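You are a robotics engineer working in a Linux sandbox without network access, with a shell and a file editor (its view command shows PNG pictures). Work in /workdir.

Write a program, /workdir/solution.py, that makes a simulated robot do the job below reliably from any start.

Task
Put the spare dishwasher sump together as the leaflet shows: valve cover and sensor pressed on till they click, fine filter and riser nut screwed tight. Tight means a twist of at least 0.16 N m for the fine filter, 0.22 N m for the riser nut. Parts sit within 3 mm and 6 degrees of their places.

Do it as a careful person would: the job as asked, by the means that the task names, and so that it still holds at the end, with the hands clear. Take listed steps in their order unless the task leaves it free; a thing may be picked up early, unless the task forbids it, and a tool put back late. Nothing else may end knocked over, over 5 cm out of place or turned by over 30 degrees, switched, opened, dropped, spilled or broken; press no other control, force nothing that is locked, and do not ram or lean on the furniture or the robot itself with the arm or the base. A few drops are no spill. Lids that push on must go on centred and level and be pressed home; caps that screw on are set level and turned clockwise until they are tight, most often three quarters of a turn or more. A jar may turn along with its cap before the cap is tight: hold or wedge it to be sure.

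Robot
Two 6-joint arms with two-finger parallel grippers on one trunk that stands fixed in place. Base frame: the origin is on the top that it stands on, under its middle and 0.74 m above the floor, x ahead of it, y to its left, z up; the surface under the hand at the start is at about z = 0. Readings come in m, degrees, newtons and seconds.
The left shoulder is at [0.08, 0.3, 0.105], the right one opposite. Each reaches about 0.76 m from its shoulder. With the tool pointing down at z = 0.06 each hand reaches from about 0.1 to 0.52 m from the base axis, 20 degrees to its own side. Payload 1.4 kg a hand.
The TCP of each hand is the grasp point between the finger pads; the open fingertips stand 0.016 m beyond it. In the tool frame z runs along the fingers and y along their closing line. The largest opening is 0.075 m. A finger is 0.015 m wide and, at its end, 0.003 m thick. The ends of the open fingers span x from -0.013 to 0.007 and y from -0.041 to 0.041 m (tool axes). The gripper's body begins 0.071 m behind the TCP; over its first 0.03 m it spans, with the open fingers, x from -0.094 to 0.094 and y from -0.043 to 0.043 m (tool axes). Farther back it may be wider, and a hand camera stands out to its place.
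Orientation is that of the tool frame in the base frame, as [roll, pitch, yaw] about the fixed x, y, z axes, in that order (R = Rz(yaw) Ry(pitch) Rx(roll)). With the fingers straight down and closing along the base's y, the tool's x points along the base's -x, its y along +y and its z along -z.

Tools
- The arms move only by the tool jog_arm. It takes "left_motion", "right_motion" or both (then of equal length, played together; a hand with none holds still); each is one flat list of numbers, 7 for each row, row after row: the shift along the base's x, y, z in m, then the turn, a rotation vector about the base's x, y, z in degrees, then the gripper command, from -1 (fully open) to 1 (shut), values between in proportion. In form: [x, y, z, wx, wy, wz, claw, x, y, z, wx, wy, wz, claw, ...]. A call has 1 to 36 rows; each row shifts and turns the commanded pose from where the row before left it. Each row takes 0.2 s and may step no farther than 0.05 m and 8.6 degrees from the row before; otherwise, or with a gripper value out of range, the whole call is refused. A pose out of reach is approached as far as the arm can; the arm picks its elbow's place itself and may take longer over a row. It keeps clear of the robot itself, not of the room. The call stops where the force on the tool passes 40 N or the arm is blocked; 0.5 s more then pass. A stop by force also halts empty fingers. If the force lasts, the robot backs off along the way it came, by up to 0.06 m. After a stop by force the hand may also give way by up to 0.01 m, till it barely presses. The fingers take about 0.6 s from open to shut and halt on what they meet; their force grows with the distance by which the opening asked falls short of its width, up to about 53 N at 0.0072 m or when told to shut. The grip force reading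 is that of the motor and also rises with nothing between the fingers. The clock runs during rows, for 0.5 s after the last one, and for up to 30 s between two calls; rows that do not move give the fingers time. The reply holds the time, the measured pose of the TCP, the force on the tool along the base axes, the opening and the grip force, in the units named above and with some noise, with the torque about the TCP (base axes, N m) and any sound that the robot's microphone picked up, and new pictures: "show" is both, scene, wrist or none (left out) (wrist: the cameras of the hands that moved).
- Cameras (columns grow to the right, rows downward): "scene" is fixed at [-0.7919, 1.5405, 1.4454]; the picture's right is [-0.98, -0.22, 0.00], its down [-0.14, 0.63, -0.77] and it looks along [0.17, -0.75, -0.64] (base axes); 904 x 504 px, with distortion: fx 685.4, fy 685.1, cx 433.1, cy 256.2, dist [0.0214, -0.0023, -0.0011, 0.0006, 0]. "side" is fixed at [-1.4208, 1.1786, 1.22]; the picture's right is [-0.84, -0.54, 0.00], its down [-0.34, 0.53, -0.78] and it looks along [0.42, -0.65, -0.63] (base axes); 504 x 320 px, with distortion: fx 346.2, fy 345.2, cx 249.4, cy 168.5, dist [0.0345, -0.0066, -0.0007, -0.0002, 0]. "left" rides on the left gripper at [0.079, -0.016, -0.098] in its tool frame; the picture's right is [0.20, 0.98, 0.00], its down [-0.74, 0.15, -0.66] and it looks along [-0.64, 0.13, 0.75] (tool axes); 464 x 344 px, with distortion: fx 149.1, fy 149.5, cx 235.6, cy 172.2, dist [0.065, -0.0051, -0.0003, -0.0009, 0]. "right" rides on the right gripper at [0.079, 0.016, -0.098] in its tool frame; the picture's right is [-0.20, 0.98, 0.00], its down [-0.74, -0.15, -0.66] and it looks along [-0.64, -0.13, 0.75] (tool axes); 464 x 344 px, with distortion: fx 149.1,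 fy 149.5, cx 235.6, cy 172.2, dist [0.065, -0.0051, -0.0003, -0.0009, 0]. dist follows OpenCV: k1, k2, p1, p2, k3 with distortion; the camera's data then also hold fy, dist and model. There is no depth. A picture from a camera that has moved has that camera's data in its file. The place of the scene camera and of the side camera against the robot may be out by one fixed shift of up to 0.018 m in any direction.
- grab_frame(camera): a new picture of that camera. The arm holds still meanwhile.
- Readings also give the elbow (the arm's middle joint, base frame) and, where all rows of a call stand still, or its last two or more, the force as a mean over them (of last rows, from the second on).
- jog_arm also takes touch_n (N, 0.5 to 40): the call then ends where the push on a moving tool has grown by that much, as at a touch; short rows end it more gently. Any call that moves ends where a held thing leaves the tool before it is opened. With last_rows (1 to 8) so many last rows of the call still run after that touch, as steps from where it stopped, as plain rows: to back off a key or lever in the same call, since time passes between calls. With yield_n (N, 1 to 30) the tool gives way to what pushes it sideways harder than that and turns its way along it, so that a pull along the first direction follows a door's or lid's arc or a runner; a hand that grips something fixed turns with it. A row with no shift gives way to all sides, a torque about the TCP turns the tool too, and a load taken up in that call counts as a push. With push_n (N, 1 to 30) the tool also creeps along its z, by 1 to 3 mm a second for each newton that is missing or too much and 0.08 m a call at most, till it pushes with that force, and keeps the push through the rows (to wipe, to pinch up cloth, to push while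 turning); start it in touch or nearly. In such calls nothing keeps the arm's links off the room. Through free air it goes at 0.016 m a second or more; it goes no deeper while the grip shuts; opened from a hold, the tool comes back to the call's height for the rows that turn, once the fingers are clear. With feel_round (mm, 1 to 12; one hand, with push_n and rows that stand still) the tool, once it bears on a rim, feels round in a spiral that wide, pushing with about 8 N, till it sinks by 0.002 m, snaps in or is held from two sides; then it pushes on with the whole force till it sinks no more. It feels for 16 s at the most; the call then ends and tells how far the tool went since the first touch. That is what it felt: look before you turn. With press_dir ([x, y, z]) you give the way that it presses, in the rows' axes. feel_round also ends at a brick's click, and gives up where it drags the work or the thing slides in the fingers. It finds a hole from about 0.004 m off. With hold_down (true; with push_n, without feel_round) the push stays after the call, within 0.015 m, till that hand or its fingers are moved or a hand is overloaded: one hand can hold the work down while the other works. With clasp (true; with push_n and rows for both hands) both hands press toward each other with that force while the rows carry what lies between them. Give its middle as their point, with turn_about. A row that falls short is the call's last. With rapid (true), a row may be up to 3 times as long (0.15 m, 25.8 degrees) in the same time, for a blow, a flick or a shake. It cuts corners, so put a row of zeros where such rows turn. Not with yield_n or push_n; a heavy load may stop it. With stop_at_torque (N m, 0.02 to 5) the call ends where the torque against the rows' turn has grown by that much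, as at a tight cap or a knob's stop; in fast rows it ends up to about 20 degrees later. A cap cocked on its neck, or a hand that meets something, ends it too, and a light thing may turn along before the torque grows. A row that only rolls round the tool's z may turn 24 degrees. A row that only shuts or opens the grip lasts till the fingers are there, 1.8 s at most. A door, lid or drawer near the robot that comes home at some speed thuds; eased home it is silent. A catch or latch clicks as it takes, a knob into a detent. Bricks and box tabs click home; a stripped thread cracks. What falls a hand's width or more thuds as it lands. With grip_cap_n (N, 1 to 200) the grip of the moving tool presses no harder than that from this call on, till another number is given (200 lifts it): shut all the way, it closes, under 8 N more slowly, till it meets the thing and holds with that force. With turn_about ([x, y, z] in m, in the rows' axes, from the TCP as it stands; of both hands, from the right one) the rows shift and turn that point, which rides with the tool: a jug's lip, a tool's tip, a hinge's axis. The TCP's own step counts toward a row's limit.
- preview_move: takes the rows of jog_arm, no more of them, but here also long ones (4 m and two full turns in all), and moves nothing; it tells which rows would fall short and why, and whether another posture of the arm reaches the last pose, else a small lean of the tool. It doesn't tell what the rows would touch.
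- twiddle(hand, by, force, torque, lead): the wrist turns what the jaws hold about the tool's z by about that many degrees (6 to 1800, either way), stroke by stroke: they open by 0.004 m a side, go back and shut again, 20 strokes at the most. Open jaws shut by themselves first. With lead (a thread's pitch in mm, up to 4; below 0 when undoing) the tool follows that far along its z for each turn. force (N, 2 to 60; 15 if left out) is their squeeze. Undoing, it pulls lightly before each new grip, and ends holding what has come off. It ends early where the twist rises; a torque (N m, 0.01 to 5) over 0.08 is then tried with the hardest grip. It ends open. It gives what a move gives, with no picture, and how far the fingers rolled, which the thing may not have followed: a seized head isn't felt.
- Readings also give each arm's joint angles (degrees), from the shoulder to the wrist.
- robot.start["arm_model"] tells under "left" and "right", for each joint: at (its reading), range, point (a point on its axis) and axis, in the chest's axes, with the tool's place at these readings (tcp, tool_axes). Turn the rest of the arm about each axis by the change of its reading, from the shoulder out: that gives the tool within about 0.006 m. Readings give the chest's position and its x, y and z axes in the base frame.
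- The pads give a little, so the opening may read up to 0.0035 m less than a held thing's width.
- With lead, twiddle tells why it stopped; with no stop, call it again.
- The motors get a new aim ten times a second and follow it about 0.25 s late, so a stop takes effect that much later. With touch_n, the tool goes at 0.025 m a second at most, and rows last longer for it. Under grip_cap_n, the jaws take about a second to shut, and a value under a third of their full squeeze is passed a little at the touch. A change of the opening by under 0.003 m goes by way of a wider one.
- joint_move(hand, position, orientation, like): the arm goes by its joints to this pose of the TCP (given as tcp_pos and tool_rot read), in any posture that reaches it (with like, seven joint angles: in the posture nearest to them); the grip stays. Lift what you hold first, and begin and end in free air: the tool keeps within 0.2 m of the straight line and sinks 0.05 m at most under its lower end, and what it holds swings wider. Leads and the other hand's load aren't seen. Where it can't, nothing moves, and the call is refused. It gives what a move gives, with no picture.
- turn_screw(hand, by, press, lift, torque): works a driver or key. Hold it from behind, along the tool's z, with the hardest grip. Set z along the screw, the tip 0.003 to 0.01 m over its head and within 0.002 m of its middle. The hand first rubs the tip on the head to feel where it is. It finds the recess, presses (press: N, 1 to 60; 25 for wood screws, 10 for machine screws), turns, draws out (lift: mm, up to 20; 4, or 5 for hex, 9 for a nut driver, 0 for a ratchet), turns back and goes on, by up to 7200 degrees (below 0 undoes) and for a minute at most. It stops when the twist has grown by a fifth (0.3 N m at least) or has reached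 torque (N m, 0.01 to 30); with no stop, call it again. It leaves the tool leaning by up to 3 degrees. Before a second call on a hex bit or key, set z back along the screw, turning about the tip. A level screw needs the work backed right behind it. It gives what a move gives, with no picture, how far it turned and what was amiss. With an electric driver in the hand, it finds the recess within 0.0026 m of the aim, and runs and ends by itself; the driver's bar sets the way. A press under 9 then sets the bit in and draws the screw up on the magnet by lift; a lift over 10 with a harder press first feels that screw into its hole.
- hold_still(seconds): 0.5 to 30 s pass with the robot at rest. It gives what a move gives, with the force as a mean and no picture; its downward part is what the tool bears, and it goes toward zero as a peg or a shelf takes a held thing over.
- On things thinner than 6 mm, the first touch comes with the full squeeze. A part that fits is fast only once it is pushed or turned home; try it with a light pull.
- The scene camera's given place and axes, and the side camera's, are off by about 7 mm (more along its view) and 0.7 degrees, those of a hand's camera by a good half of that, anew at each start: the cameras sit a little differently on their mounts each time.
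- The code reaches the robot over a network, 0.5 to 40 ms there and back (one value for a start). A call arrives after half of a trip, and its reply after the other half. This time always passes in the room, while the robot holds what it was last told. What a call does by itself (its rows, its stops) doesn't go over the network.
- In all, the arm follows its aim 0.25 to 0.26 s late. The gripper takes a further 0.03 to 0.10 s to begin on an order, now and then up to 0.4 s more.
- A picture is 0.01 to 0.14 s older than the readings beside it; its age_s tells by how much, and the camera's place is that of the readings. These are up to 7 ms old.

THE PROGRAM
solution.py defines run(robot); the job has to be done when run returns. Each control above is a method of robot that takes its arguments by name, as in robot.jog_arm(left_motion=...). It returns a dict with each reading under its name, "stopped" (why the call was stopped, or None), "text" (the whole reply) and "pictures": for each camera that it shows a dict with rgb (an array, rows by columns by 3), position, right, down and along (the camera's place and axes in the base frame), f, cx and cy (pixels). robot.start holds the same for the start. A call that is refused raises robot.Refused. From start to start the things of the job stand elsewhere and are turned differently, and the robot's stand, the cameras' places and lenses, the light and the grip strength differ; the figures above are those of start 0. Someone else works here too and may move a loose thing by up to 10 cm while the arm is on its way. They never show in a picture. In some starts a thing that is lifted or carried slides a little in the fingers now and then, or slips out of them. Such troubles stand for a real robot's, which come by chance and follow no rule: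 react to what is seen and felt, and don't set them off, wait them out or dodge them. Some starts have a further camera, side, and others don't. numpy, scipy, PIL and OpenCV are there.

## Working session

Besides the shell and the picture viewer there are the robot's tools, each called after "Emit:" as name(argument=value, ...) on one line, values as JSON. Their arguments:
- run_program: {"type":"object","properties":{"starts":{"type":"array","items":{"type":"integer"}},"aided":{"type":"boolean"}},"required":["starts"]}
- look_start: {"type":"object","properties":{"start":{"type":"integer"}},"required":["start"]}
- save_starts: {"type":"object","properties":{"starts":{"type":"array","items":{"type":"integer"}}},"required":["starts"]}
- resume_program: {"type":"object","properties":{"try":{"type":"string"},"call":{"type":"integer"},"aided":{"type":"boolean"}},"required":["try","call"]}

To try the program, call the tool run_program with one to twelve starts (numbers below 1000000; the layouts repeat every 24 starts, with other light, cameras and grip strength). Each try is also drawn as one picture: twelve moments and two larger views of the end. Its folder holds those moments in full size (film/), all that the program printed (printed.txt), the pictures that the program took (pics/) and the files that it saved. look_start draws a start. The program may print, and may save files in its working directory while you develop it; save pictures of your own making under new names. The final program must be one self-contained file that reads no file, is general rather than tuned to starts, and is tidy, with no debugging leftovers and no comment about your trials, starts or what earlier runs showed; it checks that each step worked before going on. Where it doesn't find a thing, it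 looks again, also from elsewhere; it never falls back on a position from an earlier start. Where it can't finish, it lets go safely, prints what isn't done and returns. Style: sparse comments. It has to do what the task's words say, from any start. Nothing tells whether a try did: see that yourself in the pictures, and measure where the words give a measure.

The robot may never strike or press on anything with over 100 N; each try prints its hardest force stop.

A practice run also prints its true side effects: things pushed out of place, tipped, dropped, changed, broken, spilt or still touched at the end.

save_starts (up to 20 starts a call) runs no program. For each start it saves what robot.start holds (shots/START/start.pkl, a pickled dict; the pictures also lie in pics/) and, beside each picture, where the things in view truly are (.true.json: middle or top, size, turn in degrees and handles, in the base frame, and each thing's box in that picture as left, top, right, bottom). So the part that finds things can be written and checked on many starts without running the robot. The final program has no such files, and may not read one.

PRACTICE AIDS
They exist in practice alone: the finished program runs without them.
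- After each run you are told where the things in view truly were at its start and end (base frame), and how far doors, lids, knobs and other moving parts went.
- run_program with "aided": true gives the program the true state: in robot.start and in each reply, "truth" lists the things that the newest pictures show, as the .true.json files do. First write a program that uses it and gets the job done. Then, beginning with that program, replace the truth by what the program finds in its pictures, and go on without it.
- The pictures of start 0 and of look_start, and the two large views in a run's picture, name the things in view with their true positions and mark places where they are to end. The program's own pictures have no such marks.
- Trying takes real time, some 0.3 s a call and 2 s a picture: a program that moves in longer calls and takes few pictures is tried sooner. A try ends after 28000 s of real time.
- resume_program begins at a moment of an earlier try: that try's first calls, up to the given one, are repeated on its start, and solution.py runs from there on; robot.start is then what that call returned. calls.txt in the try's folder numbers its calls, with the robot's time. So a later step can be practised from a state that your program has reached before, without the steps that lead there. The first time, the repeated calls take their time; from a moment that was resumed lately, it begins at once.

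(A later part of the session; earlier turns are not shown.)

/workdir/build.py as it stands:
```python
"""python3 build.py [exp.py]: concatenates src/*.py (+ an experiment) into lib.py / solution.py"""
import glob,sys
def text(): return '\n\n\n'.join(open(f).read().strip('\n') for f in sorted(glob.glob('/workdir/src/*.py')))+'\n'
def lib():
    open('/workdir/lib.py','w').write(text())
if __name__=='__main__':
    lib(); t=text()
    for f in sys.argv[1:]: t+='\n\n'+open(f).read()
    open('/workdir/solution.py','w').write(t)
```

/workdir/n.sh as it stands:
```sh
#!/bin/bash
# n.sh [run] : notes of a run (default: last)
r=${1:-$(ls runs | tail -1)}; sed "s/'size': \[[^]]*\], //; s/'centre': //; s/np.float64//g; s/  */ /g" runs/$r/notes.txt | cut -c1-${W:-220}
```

```bash
cd /workdir; cat off.py | head -80; cat t61.py; python3 t61.py 047_start318 296 312; for r in 309 310 312 314 317; do echo == $r; W=150 ./n.sh 047_start$r | grep -E "nut|stroke|snug" | grep -v spot | awk '{ if ($2=="snug") printf "%s ", $3; else print }' | cut -c1-260; done
```

```text
import build; build.lib()
from lib import *
import lib as _lib; _lib.note=_lib.tru=_lib.slid=lambda *a: None
import pickle,sys,time,glob,json,os
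np.set_printoptions(precision=4,suppress=True,linewidth=170)
def loadlog(run,upto=999):
    L=pickle.load(open(f'runs/{run}/log.pkl','rb')); arms=[Linkage(L[0],h) for h in ('left','right')]; V=[]
    for i,r in enumerate(L[:upto+1]):
        for a in arms:
            if a.side in r.get('pictures',{}): V.append(View(a,arms,r)); V[-1].i=i
    return L,arms,V
def report(arms,V):
    for a in arms:
        t=a.errors; print(a.side[0],'dq',deg(t[:6]).round(1),'base',(1000*t[6:9]).round(1),deg(t[9:12]).round(2),'sag',deg(t[12:15]).round(2),'mount',(1000*t[15:18]).round(1),deg(t[18:]).round(2))
    d=np.array([v.slop for v in V]); print('  slop',(1000*d[:,:3].std(0)).round(2),deg(d[:,3:].std(0)).round(3))
def crop(v,P,half,px=480,gamma=0.75,img=None):
    P=np.array(P,float); d=P-v.eye; L=norm(d); z=d/L; x=np.cross(z,UP)
    if norm(x)<0.15: x=-v.pose[:3,0]; x=x-z*(x@z)
    x/=norm(x); y=np.cross(z,x); s=(np.arange(px)-px/2+0.5)/px*2*half
    uv=v.project(P+s[None,:,None]*x+s[:,None,None]*y)
    im=sample(v.colours if img is None else img,uv,cv2.INTER_CUBIC,cv2.BORDER_CONSTANT).clip(0,255)
    eye=v.eye.copy()
    f=lambda Q: (lambda w:(np.stack([w@x,w@y],-1)/(w@z)[...,None]*L/(2*half)*px+px/2-0.5))(np.asarray(Q)-eye)
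    return np.ascontiguousarray((255*(im[...,::-1]/255.)**gamma).astype(np.uint8)),f
def dots(im,uv,col=(0,0,255),r=1.2):
    for q in np.reshape(uv,(-1,2)):
        if np.abs(q).max()<5000: cv2.circle(im,tuple((q*16).astype(int)),int(r*16),col,-1,cv2.LINE_AA,4)
def label(im,t): cv2.putText(im,str(t),(2,13),0,0.45,(0,0,255),1); return im
def tile(ims,cols,out='v/a.png'):
    ims=list(ims)
    while len(ims)%cols: ims.append(np.zeros_like(ims[0]))
    cv2.imwrite(out,np.vstack([np.hstack(ims[i:i+cols]) for i in range(0,len(ims),cols)]))
def truth(L,upto=None):
    D={}
    for r in L[:upto]:
        for t in r.get('truth',[]): D[t['name']]=t
    return D
def cal(run):
    f=f'runs/{run}/cal.pkl'; L,arms,V=loadlog(run)
    if not os.path.exists(f):
        calibrate(arms,V[:20],True)
        for v in V: v.update()
        calibrate(arms,V[:40],False); pickle.dump(([a.errors for a in arms],[v.slop for v in V]),open(f,'wb'))
    E,S=pickle.load(open(f,'rb'))
    for a,e in zip(arms,E): a.errors=e
    for v,s in zip(V,S): v.slop=s; v.update()
    return L,arms,V
def scene(run):
    L,arms,V=cal(run)
    class R: start=L[0]
    S=Scene(R)
    for a,b in zip(S.arms,arms): a.errors=b.errors; a.note(L[-1])
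    S.views=V; return L,S
def stored(n):
    S=pickle.load(open(f'runs/008_start{n}/scene.pkl','rb')); S.__class__=Handler; P=parts()
    for a,b in zip(P,S.parts): a.pose=b.pose
    S.parts=P; S.plate=P[4]; return S
def film(run,calls,point,half=0.04,px=260,cols=6,state=None):
    """crops of the hand pictures of these calls round a point (sump frame mm, or 'tcp')"""
    L=pickle.load(open(f'runs/{run}/log.pkl','rb')); st=state or sorted(glob.glob(f'runs/{run}/state_*.pkl'))[0]; d=pickle.load(open(st,'rb')); arms=[]
    for x in d['arms']: a=Arm.__new__(Arm); a.__dict__.update(x); arms.append(a)
    base=int(open(f'runs/{run}/base.txt').read()) if os.path.exists(f'runs/{run}/base.txt') else 0; ims=[]; V=[]
    for i,r in enumerate(L):
        if i+base in calls:
            for a in arms:
                if a.side in r.get('pictures',{}):
                    v=View(a,arms,r); v.i=i+base; V.append(v); P=carry(v.hand,[0,0,0.01]) if point=='tcp' else carry(d['sump'],np.array(point)/1000); ims.append(label(crop(v,P,half,px)[0],i+base))
    if ims: tile(ims,min(cols,len(ims)))
    return L,V,d
def state(run,n):
    d=pickle.load(open(f'runs/{run}/state_{n}.pkl','rb')); arms=[]
    for x in d['arms']: a=Arm.__new__(Arm); a.__dict__.update(x); arms.append(a)
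    return d,arms
def views(run,arms,calls):
    L=pickle.load(open(f'runs/{run}/log.pkl','rb')); base=int(open(f'runs/{run}/base.txt').read()); V=[]
    for i in calls:
        for a in arms:
            if a.side in L[i-base].get('pictures',{}): V.append(View(a,arms,L[i-base])); V[-1].i=i; V[-1].truth={t['name']:t for t in L[i-base].get('truth',[])}
    return V
def overlay(v,items,P,half=0.03,px=500):
import pickle,sys,numpy as np
np.set_printoptions(precision=1,suppress=True,linewidth=190)
run=sys.argv[1]; L=pickle.load(open(f'runs/{run}/log.pkl','rb')); C=pickle.load(open(f'runs/{run}/calls.pkl','rb')); base=int(open(f'runs/{run}/base.txt').read())
for n in range(int(sys.argv[2]),int(sys.argv[3])+1):
    r=L[n-base]; c=C[n-base][1]; side='left' if 'left_motion' in c else 'right'
    rows=np.reshape(c[side+'_motion'],(-1,7)); print(n,r['t'],side[0],len(rows),rows[:,:6].sum(0)*[1e3,1e3,1e3,1,1,1],{k:v for k,v in c.items() if 'motion' not in k},'| tcp',1e3*np.array(r[side+'_tcp_pos']),np.array(r[side+'_tool_rot']),'F',np.array(r[side+'_contact_force']),'w %.1f/%.1f'%(1e3*r[side+'_grip_width'],37.5*(1-rows[-1,6])),r[side+'_grip_force'],(r['stopped'] or '')[:60],r.get('heard') or '')
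296 538.0 r 5 [ 0.2  0.1 32.1 -0.   0.   0. ] {} | tcp [ 148.5 -419.    50.8] [ 175.4   -0.7 -164.8] F [-0.7  0.  -1.5] w 36.4/0.0 60.3  
297 538.7 r 1 [0. 0. 0. 0. 0. 0.] {'show': 'wrist'} | tcp [ 148.5 -419.2   50.7] [ 175.5   -0.7 -164.9] F [ 0.1 -0.7 -0.5] w 36.4/0.0 60.3  
298 543.0 r 18 [150.6 171.4  61.6  -0.4  11.1 -85.5] {} | tcp [ 299.7 -248.4  115.4] [-178.3   -8.   108.8] F [ 0.1 -0.7  0.7] w 36.4/0.0 60.0  
299 543.8 r 1 [0. 0. 0. 0. 0. 0.] {'show': 'wrist'} | tcp [ 299.6 -248.4  115.4] [-178.2   -8.   108.8] F [-0.9 -0.6  0.1] w 36.4/0.0 59.9  
300 544.6 r 1 [-0.3  2.5 -6.3 -1.8  1.3  0.2] {} | tcp [ 299.5 -246.4  108.7] [-176.7   -6.8  109. ] F [0.3 0.4 0.1] w 36.4/0.0 59.5  
301 545.7 r 3 [-0.  -0.  -8.6  0.  -0.  -0. ] {} | tcp [ 299.4 -247.3  100.9] [-176.7   -6.5  109.1] F [-1.6 -1.2  0.1] w 36.4/0.0 60.1  
302 546.4 r 1 [-0.   1.4  3.8  0.1  0.4 -0.2] {} | tcp [ 298.9 -247.   101.2] [-175.9   -6.4  108.4] F [-0.7 -1.4 -0.8] w 36.4/0.0 59.1  
303 547.2 r 1 [ 0.5  1.1  3.5  0.5 -0.4  0.4] {} | tcp [ 299.3 -246.9  102.3] [-176.1   -6.4  108.8] F [-0.2 -1.5 -0.7] w 36.4/0.0 58.8  
304 547.9 r 1 [ 0.1  1.   2.4  0.4 -0.2 -0. ] {} | tcp [ 300.5 -244.5  106.9] [-176.5   -7.2  108.8] F [-0.5  0.1  0. ] w 36.4/0.0 59.5  
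305 548.6 r 1 [-1.1 -1.4 -2.2 -0.5 -0.1  0. ] {} | tcp [ 298.9 -244.5  106. ] [-176.4   -7.   109.2] F [ 1.9 -0.1  0. ] w 36.4/0.0 59.7  
306 549.8 r 1 [ 0.5 -1.4 -9.3 -0.2 -0.1 -0.4] {'touch_n': 7} | tcp [ 297.6 -245.3  105. ] [-176.9   -7.2  108.9] F [-3.3  0.3 -0.3] w 36.4/0.0 59.6 stopped in row 1 (right hand): the force on the tool changed 
307 551.0 r 1 [ 1.8 -0.6 -8.3 -0.6  0.3 -0. ] {'touch_n': 7} | tcp [ 296.4 -244.5  105.5] [-176.6   -7.3  109. ] F [0.  0.  0.6] w 36.4/0.0 58.8 stopped in row 1 (right hand): the force on the tool changed 
308 552.1 r 2 [0. 0. 0. 0. 0. 0.] {} | tcp [ 296.6 -244.3  105. ] [-176.4   -7.4  109. ] F [-1.1 -0.8  0.5] w 45.4/45.4 0.1  
309 553.1 r 2 [ 0.5  0.2 30.  -0.   0.   0. ] {} | tcp [ 297.7 -244.8  132.6] [-176.3   -7.4  108.9] F [-0.9  0.6 -1. ] w 45.4/45.4 0.1  
310 553.8 r 1 [0. 0. 0. 0. 0. 0.] {'show': 'wrist'} | tcp [ 297.8 -244.4  132.5] [-176.3   -7.4  109. ] F [ 0.7  0.1 -1.1] w 45.4/45.4 0.0  
311 557.7 r 15 [  0.9  -6.6 -19.1   4.2  -8.   93.3] {} | tcp [ 300.4 -251.6  116.2] [ 176.3   -2.7 -157.3] F [-2.2 -0.2  0.1] w 49.3/49.4 0.2  
312 559.4 r 5 [ -1.7   0.6 -24.8  -0.6  -0.1   0.4] {'touch_n': 7} | tcp [ 298.4 -248.8   93.2] [ 176.3   -2.8 -156.6] F [ 0.2 -0.1  1.4] w 49.3/49.4 0.4  
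== 309
225 hover riser nut 0.81 [-1.2 1.1 -0.1 -0. -0.2 0. ]
239 setdown [ 1.4 0.7 0.5 2.8 -6.8 0.9] riser nut {[0.125, -0.099, 0.01], 'tilt': 2}
244 hover riser nut 0.87 [-0.1 0.1 0. 0.1 -0.4 -0. ]
266 place riser nut 0.84 [ 0.5 -0.3 8.5 35.5 -38.6 -0.3] {[0.332, 0.079, 0.082], 'tilt': 0} 0.96
274 stroke 0.0363 120 [-0.8 -0.7 -1.3] [-1.4 1.4 0.1] False None 
280 stroke 0.0367 123 [ 0.5 -0.5 0. ] [-0.1 0.5 0.5] True stopped in row 3 (left hand): the torque grew by the amount asked; the commanded pose is now
0.07 0.04 0.07 0.02 0.06 -0.01 0.09 0.02 0.05 0.11 0.05 0.03 0.07 0.04 0.03 0.07 0.03 0.04 0.1 0.07 304 stroke 0.0367 146 [ 0. -0.6 -0.5] [-1.8 1.9 -0.5] False None 
312 stroke 0.0367 265 [ 0.7 -1.7 0.3] [ 1.3 -0.1 1.6] False None 
320 stroke 0.0365 385 [-0.5 -1. -2. ] [-0.2 -0.6 1.1] False None 
328 stroke 0.0365 504 [-0.5 -0.6 -0.8] [ 1.4 -1.6 1.3] False None 
333 stroke 0.0367 623 [-0.5 -0.8 -0.6] [ 1.6 -0.8 0.8] False None 
340 stroke 0.0365 743 [-0.1 -2.1 -1. ] [-1.1 1.4 0.4] False None 
345 stroke 0.0363 862 [-0.6 -0.8 -0.9] [-0.5 0.7 0.1] False None 
350 stroke 0.0367 981 [-0.4 -1.1 -0.2] [-1.2 -1.2 -0.4] False None 
357 stroke 0.0367 1088 [ 0.1 -1.5 -1.9] [ 0.2 1.4 -0.8] True stopped in row 30 (left hand): the torque grew by the amount asked; the commanded pose is
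0.14 0.32 0.46 0.46 0.46 0.41 0.65 368 stroke 0.0367 1092 [ 0.6 -0.2 -0. ] [-2.8 0.3 -0.5] False None 
371 place riser nut 0.84 [ 0.1 -0.3 -0. 8.3 -0.1 0. ] {[0.332, 0.079, 0.073], 'tilt': 0} 0.96
423 stroke 0.0524 119 [-0.7 -0.3 -2.8] [-1.7 1.1 -0.7] False None 
431 stroke 0.0524 170 [-0.1 -1.1 -0.2] [ 0. -0.9 -0.3] True stopped in row 15 (left hand): the torque grew by the amount asked; the commanded pose is 
0.13 0.25 0.29 0.3 0.26 0.29 0.32 0.28 0.26 0.36 0.52 446 stroke 0.0528 180 [ 0.7 0.5 -0.3] [-2.5 -0.8 0.1] False None 
== 310
230 hover riser nut 0.63 [-0.6 1.1 -0. -0.1 -0. 0. ]
245 setdown [-0.1 1.6 3.5 1.7 -2.7 -0.9] riser nut {[0.136, -0.057, 0.01], 'tilt': 3}
254 find riser nut (array([141.5, -59. , 9. ]), (0.0021874733847093283))
256 hover riser nut 0.88 [-1.3 -1.6 0. 0.1 -0.5 -0. ]
278 place riser nut 0.89 [-0.2 -0.6 7.6 -9.9 13.4 -0. ] {[0.337, 0.141, 0.082], 'tilt': 0} 0.93
282 stroke 0.0365 119 [ 0.2 -0.1 -0.9] [ 2.9 -3. 3.3] False None 
287 stroke 0.0368 239 [-0.4 -0.4 -0.7] [ 1.8 -0.9 1.4] False None 
292 stroke 0.0365 358 [ 0.2 -1. -0.1] [-0.6 0.9 0.2] False None 
299 stroke 0.0365 478 [ 1.1 -0.5 -0.8] [ 0.7 -1.6 1.5] False None 
303 stroke 0.0368 597 [-0.4 -0.4 -1.1] [ 2. -0.2 -0.6] False None 
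311 stroke 0.0366 716 [ 0.3 -1.4 -1.1] [0.5 1.8 0.9] False None 
316 stroke 0.0365 836 [-0.3 -0.7 -1.2] [-1.7 2.5 0.4] False None 
324 stroke 0.0366 955 [ 0.8 -1.6 -1.3] [ 2.5 -0.4 2.3] False None 
330 stroke 0.0366 1075 [ 0.1 -0.8 -1. ] [ 1.5 -1.1 1.2] False None 
335 stroke 0.0363 1086 [0.8 0.3 0.2] [-1.4 1.2 0.7] True stopped in row 6 (left hand): the torque grew by the amount asked; the commanded pose is now 
0.18 0.33 0.39 0.54 343 stroke 0.0368 1088 [ 1.1 1. -0.5] [ 0.4 -2.3 0. ] False None 
346 place riser nut 0.8 [ 0.4 -0.1 0.2 5.1 4.1 0. ] {[0.336, 0.141, 0.073], 'tilt': 0} 0.9
395 stroke 0.0526 119 [-0.5 0.1 -2.5] [-0.3 0.6 0.1] False None 
400 stroke 0.0522 174 [-0.2 -0.4 -1. ] [ 1.2 -0.1 0.6] True stopped in row 16 (left hand): the torque grew by the amount asked; the commanded pose is 
0.19 0.24 0.34 0.31 0.26 0.2 0.21 0.45 414 stroke 0.0526 181 [-0.1 -1.2 0. ] [-3.3 -0.5 0. ] False None 
== 312
184 hover riser nut 0.81 [-0.9 1. -0. 0.2 -0. 0. ]
198 setdown [-0.4 0.5 0.9 1.1 0.2 2.5] riser nut {[0.119, -0.056, 0.009], 'tilt': 1}
203 hover riser nut 0.92 [ 0.3 -0.3 0. 0. -0.4 -0. ]
219 place riser nut 0.89 [ 0.3 0.2 9.2 48.6 -23.6 0.4] {[0.32, 0.111, 0.082], 'tilt': 0} 0.97
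224 stroke 0.0369 119 [ 0.2 -0.9 -1.1] [1.3 0.2 1.6] False None 
230 stroke 0.0366 239 [ 0. 0.1 -0.5] [ 1.3 -1.5 2.7] False None 
236 stroke 0.0363 358 [ 0.6 -0.9 -0.7] [ 0.9 -0.3 0.7] False None 
241 stroke 0.0369 477 [-0. -0.2 -1. ] [ 0.3 -0.2 0.4] False None 
246 stroke 0.0366 596 [ 1.1 -0.2 -0.8] [ 3.6 -3.2 2.4] False None 
251 stroke 0.0363 716 [ 0.3 -1. -1.2] [ 1.1 -0.3 1.6] False None 
255 stroke 0.0366 835 [-0.3 -0.7 -0.7] [ 3.4 -1.8 2.8] False None 
262 stroke 0.0366 954 [ 0.3 -0.6 -1. ] [ 0.7 -2.4 1.7] False None 
268 stroke 0.0363 1073 [ 0.6 -1.5 -0.9] [ 2.5 -3. 2.1] False None 
272 stroke 0.0366 1075 [ 0.3 -0.7 -0.3] [-0.6 -0.5 0.9] True stopped in row 4 (left hand): the torque grew by the amount asked; the commanded pose is 
0.08 -0.02 0.01 0.05 0.07 0.19 0.09 0.14 0.24 0.28 0.34 0.31 0.5 0.35 0.42 0.6 293 stroke 0.0366 1091 [ 0. -0.2 0.1] [-0.8 -1.5 0.2] False None 
296 place riser nut 0.83 [ 0.1 0. 0.2 0.7 -1.3 -0. ] {[0.32, 0.111, 0.073], 'tilt': 0} 0.97
352 stroke 0.0522 119 [ 0.8 -0.6 -1.8] [ 0.1 -1.3 0.9] False None 
357 stroke 0.0525 173 [ 0.2 -0.3 -0.3] [0.8 0.2 0.2] True stopped in row 16 (left hand): the torque grew by the amount asked; the commanded pose is no
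0.16 0.33 0.27 0.29 0.25 0.32 0.32 0.54 372 stroke 0.0525 180 [ 0.3 -0.2 -0.6] [-2.6 -1.3 -0.1] False None 
== 314
206 hover riser nut 0.19 [-0.2 0.5 0. -0. -0. 0. ]
213 find riser nut (array([ 91.3, -47.9, 9. ]), (0.0005113883209889249))
215 hover riser nut 0.91 [-0. -1.5 0.2 0.2 -0.3 -0. ]
224 setdown [ 0.6 -0.7 1.4 -6.3 5.8 -1.8] riser nut {[0.128, 0.042, 0.011], 'tilt': 5}
228 hover riser nut 0.83 [ 1.8 -0.6 0.1 -0. -0.4 0. ]
254 place riser nut 0.85 [ 0. 0.6 6.8 2.2 -5.7 0. ] {[0.294, 0.103, 0.082], 'tilt': 0} 0.97
259 stroke 0.0368 119 [-0.1 -0.9 -1.1] [-0.9 1.7 0.3] False None 
267 stroke 0.0365 239 [-0.6 -0.2 -1.3] [-1.7 0.5 1.5] False None 
272 stroke 0.0365 358 [-0.3 -0.6 -0.2] [0.2 0.4 1.8] False None 
279 stroke 0.0368 477 [ 0.6 -0.7 -0.2] [ 2.1 -4.9 1.3] False None 
284 stroke 0.0365 597 [-0.6 -0.8 -0.8] [0. 3. 0.3] False None 
291 stroke 0.0365 715 [-0.4 -0.3 -1.3] [-0.9 0.6 -0.8] False None 
296 stroke 0.0365 834 [-0. 0.4 -1.2] [-0.6 -1.3 -0.3] False None 
302 stroke 0.0368 953 [-0.4 -0.7 -0.5] [0.2 0.7 0.8] False None 
307 stroke 0.0365 1072 [-0.9 -0.7 -0.6] [ 3.7 -4.4 1.5] False None 
315 stroke 0.0365 1085 [1.1 0.4 0.3] [-0.2 0. 0. ] True stopped in row 5 (left hand): the torque grew by the amount asked; the commanded pose is now t
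0.15 0.11 0.11 0.22 0.41 0.32 0.41 0.48 0.62 329 stroke 0.0365 1092 [ 0.2 -0.4 -0.1] [-3.5 1. -0.5] False None 
332 place riser nut 0.76 [-0.1 -0.2 0. -1. 2.6 0.1] {[0.294, 0.104, 0.073], 'tilt': 0} 0.96
360 stroke 0.0525 119 [-0.6 -0.4 -1.5] [0. 0.2 0.4] False None 
366 stroke 0.0525 166 [-0.5 -0.5 -0.8] [0.7 0.1 0.4] True stopped in row 14 (left hand): the torque grew by the amount asked; the commanded pose is no
0.18 0.23 0.24 0.25 0.32 0.26 0.37 0.32 0.27 0.27 0.32 0.32 0.57 382 stroke 0.0525 179 [-0.5 -0.6 -0.6] [-4.1 -0.9 0.6] False None 
== 317
227 hover riser nut 0.94 [-0.1 -1.6 0.2 -0.1 -0.3 0. ]
242 setdown [ 1.1 0.1 1.4 0.9 -1.3 -2.5] riser nut {[0.176, 0.06, 0.011], 'tilt': 5}
246 hover riser nut 0.85 [ 0.2 -0.5 -0.1 -0.4 -0.2 -0. ]
269 place riser nut 0.84 [ 0.4 -0.2 8.6 -9.4 -33.9 -0.3] {[0.319, 0.107, 0.082], 'tilt': 0} 0.97
275 stroke 0.0364 119 [ 0.5 -1.4 -1.6] [0.7 0.8 0.6] False None 
282 stroke 0.0367 239 [ 0.1 -0.2 -0.4] [1.1 0.3 1.2] False None 
287 stroke 0.0366 358 [-0.4 0.2 -1.2] [ 0.1 -0.2 -0.7] False None 
292 stroke 0.0364 477 [-0.6 0.3 -1.2] [ 2.2 -2.4 2. ] False None 
297 stroke 0.0366 596 [-0. -0.4 -1.4] [ 0.9 -0.9 -0.9] False None 
302 stroke 0.0367 716 [-0.3 0.2 -1.5] [-1.2 0.9 0.3] False None 
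310 stroke 0.0364 835 [ 0.2 -0.6 -1.5] [-1.4 -1.4 0.4] False None 
316 stroke 0.0366 954 [ 0. -0.4 -0.9] [0. 0.3 1.8] False None 
321 stroke 0.0367 1073 [-0.1 -0.3 -1.5] [0.1 1.5 0.6] False None 
326 stroke 0.0366 1091 [-0.7 -0.5 -0.4] [ 2.2 -0.7 0.5] True stopped in row 7 (left hand): the torque grew by the amount asked; the commanded pose is 
0.05 0.26 0.33 0.39 0.45 0.6 337 stroke 0.0367 1094 [-0.2 0.1 -0.6] [-1.6 -0.8 -0.6] False None 
340 place riser nut 0.78 [ 0.3 0. -0.7 -4.6 -0.9 -0. ] {[0.319, 0.107, 0.073], 'tilt': 0} 0.94
367 stroke 0.0524 119 [-0.4 0.1 -3.2] [-2.4 2.3 0.3] False None 
372 stroke 0.0524 168 [-1.6 -0.3 -0.1] [ 0.4 -0.1 0.9] True stopped in row 15 (left hand): the torque grew by the amount asked; the commanded pose is 
0.11 0.18 0.27 0.28 0.25 0.29 0.31 0.29 0.26 0.27 0.24 0.25 0.38 0.5 390 stroke 0.0525 181 [-0.9 -0.4 -0.6] [-1.8 -0.7 -0.3] False None 
```

```bash
cd /workdir; cat n.sh; for d in runs/04[0-7]_start*; do r=$(basename $d); [ -f $d/printed.txt ] && W=150 ./n.sh $r 2>/dev/null | awk -v r=$r '$2=="in"{l=$0} $2=="place" && l!=""{print r, $3,$4,$5, "|", l, "|", $(NF-1), $NF; l=""}' ; done > /tmp/in.txt; for p in "riser nut" "fine filter"; do echo == $p; grep "$p" /tmp/in.txt | cut -c1-140; done
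```

```text
#!/bin/bash
# n.sh [run] : notes of a run (default: last)
r=${1:-$(ls runs | tail -1)}; sed "s/'size': \[[^]]*\], //; s/'centre': //; s/np.float64//g; s/  */ /g" runs/$r/notes.txt | cut -c1-${W:-220}
== riser nut
040_start200 riser nut 0.83 | 202 in [ 2. -0.6 5.7 -5.6 -8.5 3.7] [ 1.6 -0.6 5.2] | 0} 0.97
040_start201 riser nut 0.8 | 251 in [-1.2 -1.1 -0.3 -1.6 -0.7 -4.8] [ 1.5 -0.9 -0.8] | 0} 0.97
040_start202 riser nut 0.84 | 654 in [ 0.8 -0.4 2.8 1.7 0.3 3.7] [0.4 1.9 0.7] | 0} 0.91
040_start203 riser nut 0.89 | 267 in [ 0.8 0.4 1.2 0.1 -5.4 0.1] [-0.1 -0.1 1. ] | 0} 0.97
040_start204 riser nut 0.94 | 240 in [ 0.4 0.3 -1.1 -0.6 -1. 2.8] [-1.6 -0.1 -0.5] | 0} 0.96
040_start205 riser nut 0.49 | 262 in [ 0.5 -1. 4.9 -1.9 -1.9 -2.3] [1.7 0.5 3.7] | 27} 0.96
040_start206 riser nut 0.86 | 286 in [0.6 0.2 1.6 2.4 2.7 2.7] [ 0.7 -0.2 -0.1] | 0} 0.97
040_start207 riser nut 0.87 | 247 in [ 0.2 -0.8 -0.6 0.6 -5. -0.8] [ 0.1 -0.2 2.5] | 0} 0.97
041_start208 riser nut 0.91 | 391 in [ 0.2 0.7 -0.5 -1.4 -3.5 0.8] [ 1.7 -0.7 0.4] | 0} 0.97
041_start209 riser nut 0.87 | 240 in [-0.1 -1. 1.6 -0.7 0.9 4.4] [-1.2 0.1 -0.8] | 0} 0.97
041_start210 riser nut 0.88 | 265 in [-0.7 -0.4 0. 1.2 1.2 2.4] [-0.4 -0.4 0.1] | 0} 0.97
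041_start211 riser nut 0.87 | 180 in [-0.1 0.1 0.1 -1.6 -1.5 -6.3] [ 1.5 -0.8 0.1] | 0} 0.97
041_start212 riser nut 0.84 | 298 in [ 0. 0.1 1.3 -2.6 -5.1 -1.7] [ 3.9 -1.9 0.6] | 0} 0.96
041_start213 riser nut 0.82 | 283 in [-0.3 -0. 0.2 -1.8 -3. -1.4] [ 2.2 -1.9 1.5] | 0} 0.96
041_start214 riser nut 0.79 | 233 in [ 0.4 0.5 -0.4 -1.1 3.7 3.6] [-0.4 -0.4 0.3] | 0} 0.96
041_start215 riser nut 0.92 | 240 in [ 0.8 0. 5.1 -7.7 -17. -0.7] [-0.5 -0.4 4.3] | 0} 0.94
041_start226 riser nut 0.96 | 235 in [-0.2 -0.5 0.1 -1. -0.9 -0.4] [0.1 0.7 0.6] | 0} 0.97
042_start216 riser nut 0.81 | 218 in [ 0.2 -0.4 1.9 -2.9 1.4 -4.2] [ 0.7 -0.6 -0.4] | 0} 0.94
042_start217 riser nut 0.83 | 235 in [ 0.9 -0.4 5. -8.7 -10.7 -2.4] [-0.5 0.3 3.9] | 0} 0.96
042_start218 riser nut 0.8 | 241 in [-0.4 -0.2 -0.2 1.5 -0.3 0.9] [-1. 0.8 1.1] | 0} 0.96
042_start219 riser nut 0.78 | 281 in [-0.8 0.3 0.3 1.1 -0.2 0.6] [ 1. -0.3 0.2] | 0} 0.97
042_start220 riser nut 0.92 | 353 in [-0.9 0.2 -0.7 6.8 -2.7 -5.6] [ 0.4 -0.8 0.5] | 0} 0.97
042_start221 riser nut 0.73 | 323 in [ 0.5 0.3 0.2 -0.9 -0.8 1.3] [0.2 0.9 0.6] | 0} 0.94
042_start222 riser nut 0.87 | 233 in [ 0.3 0.5 2.5 -0.2 -5.4 1.4] [-1. -0.2 0.3] | 0} 0.94
042_start223 riser nut 0.88 | 287 in [-0.2 0.2 0.6 1.1 2.4 -1.8] [-0.9 -0.5 0.4] | 0} 0.95
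042_start225 riser nut 0.91 | 258 in [ 0.4 -0.4 1.6 2.5 1.8 0. ] [0.1 0. 0.2] | 0} 0.97
042_start230 riser nut 0.97 | 301 in [ 0.1 -0.4 0.9 -0. 0.7 0.8] [0.2 0. 0.6] | 0} 0.94
042_start236 riser nut 0.9 | 262 in [-0.4 -0.5 0.8 -1.7 -0.6 -0.8] [-1.9 1.4 -1.1] | 0} 0.97
044_start241 riser nut 0.83 | 220 in [ 0.4 0. -0.1 -3.7 0.5 2. ] [ 0.3 -0.6 1.4] | 0} 0.96
044_start244 riser nut 0.94 | 346 in [ 0. -0.1 0.6 3. 1.4 0.3] [ 1.6 -0.6 1. ] | 0} 0.97
044_start249 riser nut 0.94 | 244 in [ 0.1 -0.1 -0.9 -5.3 5. -2. ] [ 1.1 -2. 0.6] | 0} 0.92
044_start253 riser nut 0.87 | 233 in [ 0. 0.2 1.3 -1.7 -2.6 1.7] [ 0.7 -0.3 0.7] | 0} 0.97
044_start254 riser nut 0.81 | 394 in [ 0.4 0. 0.7 1.5 -4.4 1.3] [-0.2 -0.2 1. ] | 0} 0.97
044_start256 riser nut 0.86 | 293 in [-0.1 -0.3 0.2 -2. -2.4 -1.8] [ 2. -1. 0.2] | 0} 0.97
044_start260 riser nut 0.89 | 224 in [-0.4 0.7 1.2 0.9 1. 0.4] [ 0.8 -0.5 -0.1] | 0} 0.97
044_start280 riser nut 0.95 | 322 in [ 0.7 -0.8 6.7 -5.4 -4.7 2.1] [-0.7 -0.9 2.8] | 0} 0.97
047_start309 riser nut 0.84 | 263 in [ 0.2 -0.3 -0.1 -3.3 2.9 2.6] [ 4.3 -1.3 0.9] | 0} 0.96
047_start310 riser nut 0.89 | 275 in [ 0. -0.1 0.8 -0.9 0. -5.7] [ 0.2 -0.9 0.5] | 0} 0.93
047_start312 riser nut 0.89 | 216 in [ 0.7 0.7 0.5 -0.6 2.3 1.6] [-0.3 -1. 1.6] | 0} 0.97
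047_start314 riser nut 0.85 | 251 in [-0.4 -0.3 -0.4 0. -3.2 4.3] [ 1.2 -0.2 0.9] | 0} 0.97
047_start317 riser nut 0.84 | 266 in [-0.3 0.2 -0.8 -0.2 -0.4 -3.4] [0.8 0.5 0.4] | 0} 0.97
047_start318 riser nut 0.49 | 307 in [-3. 1.4 7.7 10.2 0.1 3.4] [0. 0. 0.6] | 45} 0.8
== fine filter
040_start200 fine filter 0.87 | 316 in [-0.2 -0.5 -0. 0.6 2.8 4.4] [4.9 0. 4.5] | 0} 0.96
040_start201 fine filter 0.78 | 368 in [ 0.3 0.2 0.8 -0.3 -1.9 -2. ] [0. 0.2 2.6] | 0} 0.74
040_start202 fine filter 0.73 | 754 in [-0.2 -0.5 -0.7 4.3 2.1 -7.6] [2. 1. 2.] | 0} 0.92
040_start203 fine filter 0.77 | 391 in [ 0.6 0.3 0.1 -1.2 5.6 -0.9] [0.7 0.8 1.2] | 0} 0.88
040_start204 fine filter 0.86 | 363 in [-0.5 -0.4 0. 2.6 3.2 0.6] [0.9 0. 0.3] | 0} 0.93
040_start205 fine filter 0.83 | 366 in [-0.4 0.5 -1.6 -1.4 -0.1 -1.3] [-0.1 -2.8 0.5] | 0} 0.93
040_start206 fine filter 0.9 | 429 in [ 0.1 0.2 1.7 1.4 1.9 -0.2] [ 0.3 -0.8 -0.4] | 0} 0.84
040_start207 fine filter 0.77 | 376 in [ 0.2 -0.5 -0.2 -0.2 -0.6 6.3] [ 0.1 -0.6 3.1] | 0} 0.95
041_start208 fine filter 0.75 | 506 in [ 1.5 0.3 1. -1. -4.1 -2. ] [-0.7 -0.6 -0.1] | 0} 0.96
041_start209 fine filter 0.79 | 326 in [ 0.3 -0.6 -0.6 -4.3 0.4 1.5] [-0.8 -0.9 1.5] | 0} 0.96
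041_start210 fine filter 0.89 | 370 in [ 0.1 0.4 1.5 -2.2 5.1 -0.2] [-0.4 -0.4 0.3] | 0} 0.91
041_start211 fine filter 0.71 | 278 in [-0.3 -0.7 -0.6 -0.9 3.6 -6.6] [-0.9 -1. 0.1] | 0} 0.96
041_start212 fine filter 0.77 | 415 in [ 0.2 0.5 -1. -0.6 -3.6 1.9] [ 1.6 -0.9 -0.3] | 0} 0.87
041_start213 fine filter 0.72 | 407 in [-0.7 -0.7 0.3 -1.9 -5.6 -0.7] [-0.8 0.6 0.8] | 0} 0.84
041_start214 fine filter 0.86 | 360 in [-0.1 -0.3 2.7 1.3 -3.6 1.1] [-0.1 0.4 0.1] | 0} 0.96
041_start215 fine filter 0.82 | 340 in [-0.2 -0.8 0. -0.5 -1.9 -3.6] [ 2.3 -0.4 1.7] | 0} 0.96
041_start226 fine filter 0.84 | 337 in [-0.5 0.2 0.8 -0.8 -4.2 6.4] [0.7 0. 0. ] | 0} 0.9
042_start216 fine filter 0.75 | 337 in [-0.3 0.2 0.8 0.2 -0.8 3.7] [ 1.2 -0.7 0.8] | 0} 0.96
042_start217 fine filter 0.8 | 356 in [-0. -0.3 1.3 -2. -2.1 3.5] [0.1 0.5 0.3] | 0} 0.94
042_start218 fine filter 0.84 | 349 in [-0.4 -0.2 0.6 1.5 -2.2 -1.7] [ 0. -0.1 0.7] | 0} 0.96
042_start219 fine filter 0.81 | 393 in [-0.8 -0.6 -0.3 3.8 3.9 -0.5] [-0.9 0.8 0.9] | 0} 0.96
042_start220 fine filter 0.77 | 449 in [ 0.6 0. -0.7 -0.6 5.5 1.4] [-0.8 -0.4 -0.1] | 0} 0.96
042_start221 fine filter 0.87 | 421 in [ 0.9 -0.4 -1.6 1.5 2.5 1.9] [-0.2 0.4 1.5] | 0} 0.94
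042_start222 fine filter 0.75 | 321 in [ 0.2 0.1 -0.1 3.4 2.2 2.3] [-0.3 -0.1 -0.2] | 0} 0.89
042_start223 fine filter 0.7 | 380 in [ 0.1 0.5 -0.9 -0.6 -1.1 -1.1] [-2.7 0.5 -1.2] | 0} 0.72
042_start225 fine filter 0.63 | 445 in [-0.1 0.4 -0.9 4.3 0.6 1.5] [-0.1 0.2 0.5] | 0} 0.96
042_start230 fine filter 0.81 | 471 in [-0.4 -0. 0.4 -4.6 -8.3 -0.6] [ 1. -1.2 -0.3] | 0} 0.96
042_start236 fine filter 0.83 | 388 in [-0.1 0.3 -0.6 -1.5 1.1 0.2] [-1.8 -1.3 0.9] | 0} 0.94
044_start241 fine filter 0.89 | 336 in [-0.1 -0.2 -0.1 -2.4 1.4 1.9] [0.3 1.2 2.5] | 0} 0.96
044_start244 fine filter 0.86 | 446 in [ 0. 0.3 -0.6 2.1 -3. 4.2] [ 1.8 -1.4 2.2] | 0} 0.96
044_start249 fine filter 0.79 | 360 in [-0.1 -0.2 -1.2 0.7 -1.1 -5.1] [-0.3 1.7 2. ] | 0} 0.94
044_start253 fine filter 0.85 | 331 in [ 0.1 0.1 0.4 -0. -1.3 0.7] [-0.1 0. 0.3] | 0} 0.96
044_start254 fine filter 0.79 | 491 in [ 0.5 0.1 -0.3 4.6 4.9 -3.3] [-3.1 1.2 -2.1] | 0} 0.96
044_start256 fine filter 0.74 | 433 in [-0.1 0.1 0. -6. 1.1 1.8] [ 2. -0.9 1.4] | 0} 0.65
044_start260 fine filter 0.81 | 318 in [-0. 0.2 -0.8 0.5 0.1 -1.2] [-3.2 1.4 -1.2] | 0} 0.91
044_start280 fine filter 0.76 | 426 in [ 0.3 0. 1.1 -3.1 -3.6 -0.4] [ 2.7 -1.5 0.7] | 0} 0.96
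047_start309 fine filter 0.83 | 415 in [-0.6 -0.7 -0. -3.4 0.8 3.4] [-3.5 0. 1.3] | 0} 0.81
047_start310 fine filter 0.8 | 387 in [-0.1 -0.2 -0.2 2.2 1.6 1.9] [ 4.5 -0.7 2.4] | 0} 0.8
047_start312 fine filter 0.81 | 341 in [-0.4 -0.7 1.6 2.1 -8.8 -2. ] [ 1.4 -0.4 0.1] | 0} 0.96
047_start314 fine filter 0.79 | 351 in [-0.5 -0.2 -0.2 -0.7 -5.2 -2.4] [-0.6 -1.4 1.1] | 0} 0.96
047_start317 fine filter 0.77 | 359 in [0.3 0.8 0.3 0.2 3.5 5.4] [ 0.4 -0.6 1.2] | 0} 0.96
```

```bash
cd /workdir; cat src/17_parts.py; grep -n "def lower" -A22 src/*.py; grep -n "def settle" -A22 src/*.py; grep -n "def grasp" -A16 src/*.py; grep -n "def perch" -A40 src/*.py
```

```text
# A paint is a range of hues (degrees), a range of colour depths and, if given, the most light.
PLAIN, BLACK = ((0, 360), (0, 0.19)), ((0, 360), (0, 0.25), 4.6)
RED, ORANGE, YELLOW = ((-25, 15), (0.7, 9)), ((43, 72), (0.8, 9)), ((76, 100), (0.6, 9))
GREEN, BLUE = ((115, 170), (0.45, 9)), ((-150, -110), (0.5, 9))
CLOTHS = {RED: ((-25, 24), (0.17, 9)), GREEN: ((115, 170), (0.17, 9))}
TRAY_FLOOR = Solid((-110, 110), (-100, 100), (0, 4))
BEIGE_TRAY = Shape([TRAY_FLOOR, *fence((110, 100), (106, 96), (0, 14)),
                    drum(9.5, (0, 12), -70, -63), drum(8, (0, 7), -70, 61)])
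BLUE_TRAY = Shape([TRAY_FLOOR, *fence((110, 100), (106, 96), (0, 16)), drum(15, (0, 12), -75, 0),
                   Solid((72, 78), (-75, 75), (0, 12)), Solid((-16, -10), (-75, 75), (0, 12))])
TRAYS = [(((58, 105), (0.13, 0.6)), BEIGE_TRAY), (((-150, -105), (0.2, 0.9)), BLUE_TRAY)]
TOPPLED = 40


class Part:
    """A loose part: its looks, its place in the sump's frame, and how it is held and put in (mm, N, N m, turns).

    It clears the sump at the height entry, goes past each of the rims, and is let go drop above its place,
    leaning by lean and drawn aside by draw. It has folds like sides, and can lie tilted by any of the rests.
    """

    def __init__(self, name, shape, paint, home, grip, depth, width, entry, rims=(), squeeze=60, rests=(0,),
                 folds=24, drop=0, lean=(0, 0), draw=(0, 0), clicks=False, torque=0, thread=0, leeway=2.8):
        self.name, self.shape, self.paint, self.rests, self.folds = name, shape, paint, rests, folds
        self.home, self.grip = frame(np.array(home) / 1000), frame(np.array(grip) / 1000)
        self.depth, self.width, self.entry, self.leeway = np.array([depth, width, entry, leeway]) / 1000
        self.rims, self.draw = np.array(rims) / 1000, np.r_[draw, 0] / 1000
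        self.drop = frame(UP * drop / 1000, rot(rad([*lean, 0])))
        self.squeeze, self.clicks, self.torque, self.thread = squeeze, clicks, torque, thread
        self.pose, self.glimpse, self.unseen_at, self.done = None, None, np.zeros(3), False

    @property
    def middle(self):
        return carry(self.pose, UP * self.shape.height / 2)

    @property
    def tilt(self):
        return deg(np.arccos(np.clip(self.pose[2, 2], -1, 1)))

    def laid(self, spot, yaw, stance):
        """The pose in which the part, in this stance and then turned, rests on this spot."""
        pose = frame(spot, rot(UP * yaw) @ stance) @ frame(-UP * self.shape.height / 2)
        return frame(UP * (spot[2] - carry(pose, self.shape.skin)[:, 2].min())) @ pose

    def holds(self, tilts):
        """Poses of the gripping hand in the part's frame, tilted from its axis; steep ones span its widest step."""
        holds, steep = [], max(tilts) > TOPPLED
        grip = frame(UP * np.mean(max(self.shape.steps.tolist())[1:]) / 1000) if steep else self.grip
        for tilt, yaw in product(tilts, [0] if steep or self.folds > 2 else [90, -90]):
            depth = np.interp(abs(tilt), [0, 35, 60, 90, 130], [self.depth, self.depth - 0.003, 0.003, 0.005, 0.0008])
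            depth = max(depth, steep * (self.shape.radius - 0.018))
            holds.append(grip @ hand_pose((0, 0, 0), *rad([yaw, tilt])) @ frame(UP * (depth - TIP)))
        return np.array(holds)

    def spins(self, pose):
        """The poses in which the part is the same to a gripping hand."""
        folds = self.folds if pose[2, 2] > np.cos(rad(TOPPLED)) else 24
        if folds > 2:
            pose = pose @ flat((0, 0, 0), np.arctan2(pose[2, 1], pose[2, 0] + 1e-6))
        return pose @ np.array([flat((0, 0, 0), 2 * np.pi * k / folds) for k in range(folds)])


def parts():
    """The parts in the leaflet's order."""
    red, orange, yellow = 0.7 * np.array([(1, -1, 0), (1, 0, -1), (0.3, 0.7, -1)])
    green, blue = 0.7 * np.array([(-1, 1, 0), (-1, 0, 1)])
    seal = Turned([(15.5, 0, 1.4), (16.8, 1.4, 6.3), (15.5, 6.3, 7.7)], red, [circle(11.7, 7, -red)])
    ball = Ball([(7.8, 0, 15.6)], orange)
    sensor = Turned([(4.6, 0, 7), (8, 7, 17.6), (6.6, 17.6, 19)], green, [circle(3.9, 19, -green)])
    cover = Turned([(14.9, 0, 15), (14, 15, 16)], yellow, [circle(11.5, 0, BRIGHT)])
    plate = Shape([Solid((-57, 57), (-87, 87), (0, 1.9)), Solid((-37.6, -29.8), (-29, 3.4), (0, 19.5))],
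                  [oblong(57, 87, 2, BRIGHT, spacing=8),
                   circle(24.5, 2, -BRIGHT, *WELL), circle(12, 2, -BRIGHT, *RISER),
                   *(oblong(a, 16.2, z, -BRIGHT, -33.7, -12.8, 5) for a, z in ((3.9, 2), (3.4, 19.8)))])
    nut = Turned([(17.6, 0, 1), (18.6, 1, 17), (17.6, 17, 18)], ANY,
                 [circle(11.5, 0, BRIGHT), circle(11.5, 18, -BRIGHT)])
    mesh = Turned([(24, 0, 50), (29.6, 50, 52.5), (26.7, 52.5, 67.5)], ANY, [circle(20.4, 67.5, -BRIGHT)])
    strainer = Turned([(17, 0, 2.5), (19, 2.5, 31), (25.2, 31, 33.5)], blue,
                      [oblong(3.5, 16, z, ANY, spacing=3) for z in (33.6, 50)],
                      [Solid((-3.5, 3.5), (-16, 16), (33.5, 49.9))])
    return [Part("riser seal", seal, RED, home=(*RISER, 52.7), grip=(0, 14, 3.8), depth=3, width=6, entry=87,
                 squeeze=12, drop=27.3, lean=(20, 0), draw=(0, 3), leeway=8),
            Part("valve ball", ball, ORANGE, home=(*SEAT, 40.2), grip=(0, 0, 7.8), depth=6, width=16, entry=50,
                 squeeze=30, drop=8.5, leeway=4),
            Part("water sensor", sensor, GREEN, home=(*SOCKET, 41.3), grip=(0, 0, 13), depth=5, width=16, entry=47.5,
                 rims=[47.5], squeeze=40, rests=(0, 90, 180), clicks=True),
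            Part("valve cover", cover, YELLOW, home=(*SEAT, 42.8), grip=(0, 0, 9), depth=6, width=30, entry=57,
                 rims=[50.2], squeeze=40, rests=(0, 90, 180), clicks=True),
            Part("sieve plate", plate, PLAIN, home=(0, 0, 61.6), grip=(-33.7, -12.8, 12), depth=8, width=9, entry=83,
                 rims=[82.2], folds=1, drop=6.3, lean=(2.5, -2.5), draw=(-2.5, -2.5), leeway=1.5),
            Part("riser nut", nut, BLACK, home=(*RISER, 63.6), grip=(0, 0, 10), depth=7, width=37.4, entry=81,
                 rims=[81], rests=(0, 90), drop=10, torque=0.22, thread=3),
            Part("fine filter", mesh, PLAIN, home=(*WELL, 14.3), grip=(0, 0, 61), depth=7, width=53.4, entry=63.6,
                 rims=[63.6, 39.7], rests=(0, 84, 180), drop=3, torque=0.16, thread=0.5),
            Part("coarse strainer", strainer, BLUE, home=(*WELL, 51.3), grip=(0, 0, 43), depth=8, width=7, entry=82,
                 rims=[82], squeeze=40, rests=(0, 79, 143, 180), folds=2)]
src/40_robot.py:128:    def lower(self, arm, goal):
src/40_robot.py-129-        """Takes the tool down to the goal or onto what it meets; the joints' friction alone does not end it."""
src/40_robot.py-130-        for _ in range(4):
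src/40_robot.py-131-            height, touched = arm.pose[2, 3], self.glide(arm, goal, touch_n=7)
src/40_robot.py-132-            if not touched or height - arm.pose[2, 3] < 0.0008:
src/40_robot.py-133-                break
src/40_robot.py-134-        if offset(goal, arm.pose)[2] > 0.015 and not touched:
src/40_robot.py-135-            raise NoWay(f"the {arm.side} arm does not get down there")
src/40_robot.py-136-        return offset(goal, arm.pose)[2]
src/40_robot.py-137-
src/40_robot.py-138-    def rise(self, arm, height):
src/40_robot.py-139-        return self.glide(arm, backed(arm.pose, height), 0.08)
src/40_robot.py-140-
src/40_robot.py-141-    def spread(self, arm, opening):
src/40_robot.py-142-        arm.opening = min(opening, OPEN)
src/40_robot.py-143-        self.jog({arm: arm.still(2)})
src/40_robot.py-144-
src/40_robot.py-145-    def squeeze(self, arm, force):
src/40_robot.py-146-        arm.opening = 0.0
src/40_robot.py-147-        self.jog({arm: arm.still(2)}, grip_cap_n=force)
src/40_robot.py-148-
src/40_robot.py-149-    def snap(self, *arms):
src/40_robot.py-150-        self.jog({arm: arm.still() for arm in arms}, show="wrist")
src/40_robot.py:120:    def settle(self, arm, goal):
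src/40_robot.py-121-        """Edges the tool on until the soft joints have brought it to the goal."""
src/40_robot.py-122-        for _ in range(4):
src/40_robot.py-123-            miss = offset(arm.pose, goal)
src/40_robot.py-124-            if norm(miss[:2]) < 0.0007 and abs(miss[2]) < 0.001 and norm(miss[3:]) < 0.01 or arm.force[2] > 4:
src/40_robot.py-125-                break
src/40_robot.py-126-            self.glide(arm, goal)
src/40_robot.py-127-
src/40_robot.py-128-    def lower(self, arm, goal):
src/40_robot.py-129-        """Takes the tool down to the goal or onto what it meets; the joints' friction alone does not end it."""
src/40_robot.py-130-        for _ in range(4):
src/40_robot.py-131-            height, touched = arm.pose[2, 3], self.glide(arm, goal, touch_n=7)
src/40_robot.py-132-            if not touched or height - arm.pose[2, 3] < 0.0008:
src/40_robot.py-133-                break
src/40_robot.py-134-        if offset(goal, arm.pose)[2] > 0.015 and not touched:
src/40_robot.py-135-            raise NoWay(f"the {arm.side} arm does not get down there")
src/40_robot.py-136-        return offset(goal, arm.pose)[2]
src/40_robot.py-137-
src/40_robot.py-138-    def rise(self, arm, height):
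src/40_robot.py-139-        return self.glide(arm, backed(arm.pose, height), 0.08)
src/40_robot.py-140-
src/40_robot.py-141-    def spread(self, arm, opening):
src/40_robot.py-142-        arm.opening = min(opening, OPEN)
src/60_handling.py:149:    def grasp(self, arm, force):
src/60_handling.py-150-        opening = arm.opening
src/60_handling.py-151-        self.squeeze(arm, force)
src/60_handling.py-152-        if not max(0.003, opening - PLAY - 0.0045) < arm.width < opening - 0.002:
src/60_handling.py-153-            raise Trouble("the fingers missed it")
src/60_handling.py-154-
src/60_handling.py-155-    def take(self, arm, part, held):
src/60_handling.py-156-        part.pose, arm.held = None, held
src/60_handling.py-157-        arm.load = np.c_[carry(held, part.shape.skin), 0 * part.shape.skin[:, 0]]
src/60_handling.py-158-
src/60_handling.py-159-    def inspect(self, arm, part):
src/60_handling.py-160-        """Notes how the part sits in the fingers, in which it may have slid; returns the view if it shows there."""
src/60_handling.py-161-        views = self.snap(arm)
src/60_handling.py-162-        if arm.width < min(0.4 * part.width, 0.004):
src/60_handling.py-163-            raise Trouble("it has slipped out of the fingers")
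src/60_handling.py-164-        spread, pinch = [0.0015, 0.001, 0.001, 0.04, 0.06, 0.03], arm.pose @ frame(UP * (TIP - part.depth))
src/60_handling.py-165-        fits = [fit(part.shape, frame(-UP * slide) @ arm.pose @ arm.held, views, spread, (4, 2, 1.5), about=pinch)
src/50_scene.py:138:    def perch(self, part, views, least=0.45):
src/50_scene.py-139-        """Sets how high and how level the part sits at its place."""
src/50_scene.py-140-        sump = self.sump_in(views)
src/50_scene.py-141-        home, screens = sump @ part.home, self.screens(sump[:3, 3], part)
src/50_scene.py-142-        fits = [fit(part.shape, frame(UP * z) @ home, views, [0.0007, 0.0007, 0.002] + [0.015 + 4 * z] * 3,
src/50_scene.py-143-                    (4, 2, 1.5), screens) for z in np.arange(0, part.entry - part.home[2, 3], 0.003)[:11]]
src/50_scene.py-144-        seen = max(fits, key=lambda seen: seen.share - 10 * seen.pose[2, 3])
src/50_scene.py-145-        note('place', part.name, round(seen.share, 2), 1000 * offset(home, seen.pose), tru(self, part.name),
src/50_scene.py-146-             part is self.plate or round(painted(part, seen.pose, views, screens), 2))
src/50_scene.py-147-        if seen.share < least or part.paint is not PLAIN and painted(part, seen.pose, views, screens) < 0.3:
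src/50_scene.py-148-            raise Trouble("it is not at its place")
src/50_scene.py-149-        part.pose = self.sump @ inv(sump) @ seen.pose
src/50_scene.py-150-
src/50_scene.py-151-    def floor(self, P):
src/50_scene.py-152-        """The height of what a thing at these points would rest on."""
src/50_scene.py-153-        heights = [0 * P[..., 0]]
src/50_scene.py-154-        for shape, pose in [*self.trays.items(), (SUMP, self.sump), (self.plate.shape, self.plate.pose)]:
src/50_scene.py-155-            if pose is not None:
src/50_scene.py-156-                base = shape.solids[0].at(pose)
src/50_scene.py-157-                heights.append(base.top * (base.gap(P * [1, 1, 0] + UP * base.pose[2, 3]) < 0.0005))
src/50_scene.py-158-        return np.max(heights, 0)
src/50_scene.py-159-
src/50_scene.py-160-    def rested(self, part, pose):
src/50_scene.py-161-        """The pose put flat on the table or tray, if it is nearly so."""
src/50_scene.py-162-        lowest = carry(pose, part.shape.skin)[:, 2].min()
src/50_scene.py-163-        floor, tilt = self.floor(pose[:3, 3]), np.arccos(np.clip(pose[2, 2], -1, 1))
src/50_scene.py-164-        if abs(wrap(tilt, np.pi)) < 0.15 and part is not self.plate:
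src/50_scene.py-165-            pose = nudged(pose, np.r_[0, 0, 0, cross(pose[:3, 2], UP) * np.sign(pose[2, 2])])
src/50_scene.py-166-            lowest = carry(pose, part.shape.skin)[:, 2].min()
src/50_scene.py-167-        return frame(UP * (floor - lowest)) @ pose if lowest < floor + 0.0035 and part is not self.plate else pose
src/50_scene.py-168-
src/50_scene.py-169-    def spot_plate(self, views):
src/50_scene.py-170-        """The plate's pose on a tray, on the sump or leaning between the two, if it shows."""
src/50_scene.py-171-        shape = self.plate.shape
src/50_scene.py-172-        for pose in (search(shape, views, height) for height in (0.016, 0.072, 0.04)):
src/50_scene.py-173-            screens = self.screens(pose[:3, 3])
src/50_scene.py-174-            near = closest(views, pose[:3, 3] + 0.02 * UP, screens, 8)
src/50_scene.py-175-            fits = [fit(shape, pose, near, [0.005, 0.005, 0.006, 0.06, 0.06, 0.04], (6, 4, 2, 1.5), screens)]
src/50_scene.py-176-            for lean in ((20, 0, 0), (-20, 0, 0), (0, 20, 0), (0, -20, 0)) if fits[0].share < 0.6 else ():
src/50_scene.py-177-                fits.append(fit(shape, pose @ frame(R=rot(rad(lean))), near, [0.01, 0.01, 0.01, 0.2, 0.2, 0.06],
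src/50_scene.py-178-                                (10, 7, 5, 3, 2, 1.5), screens))
```

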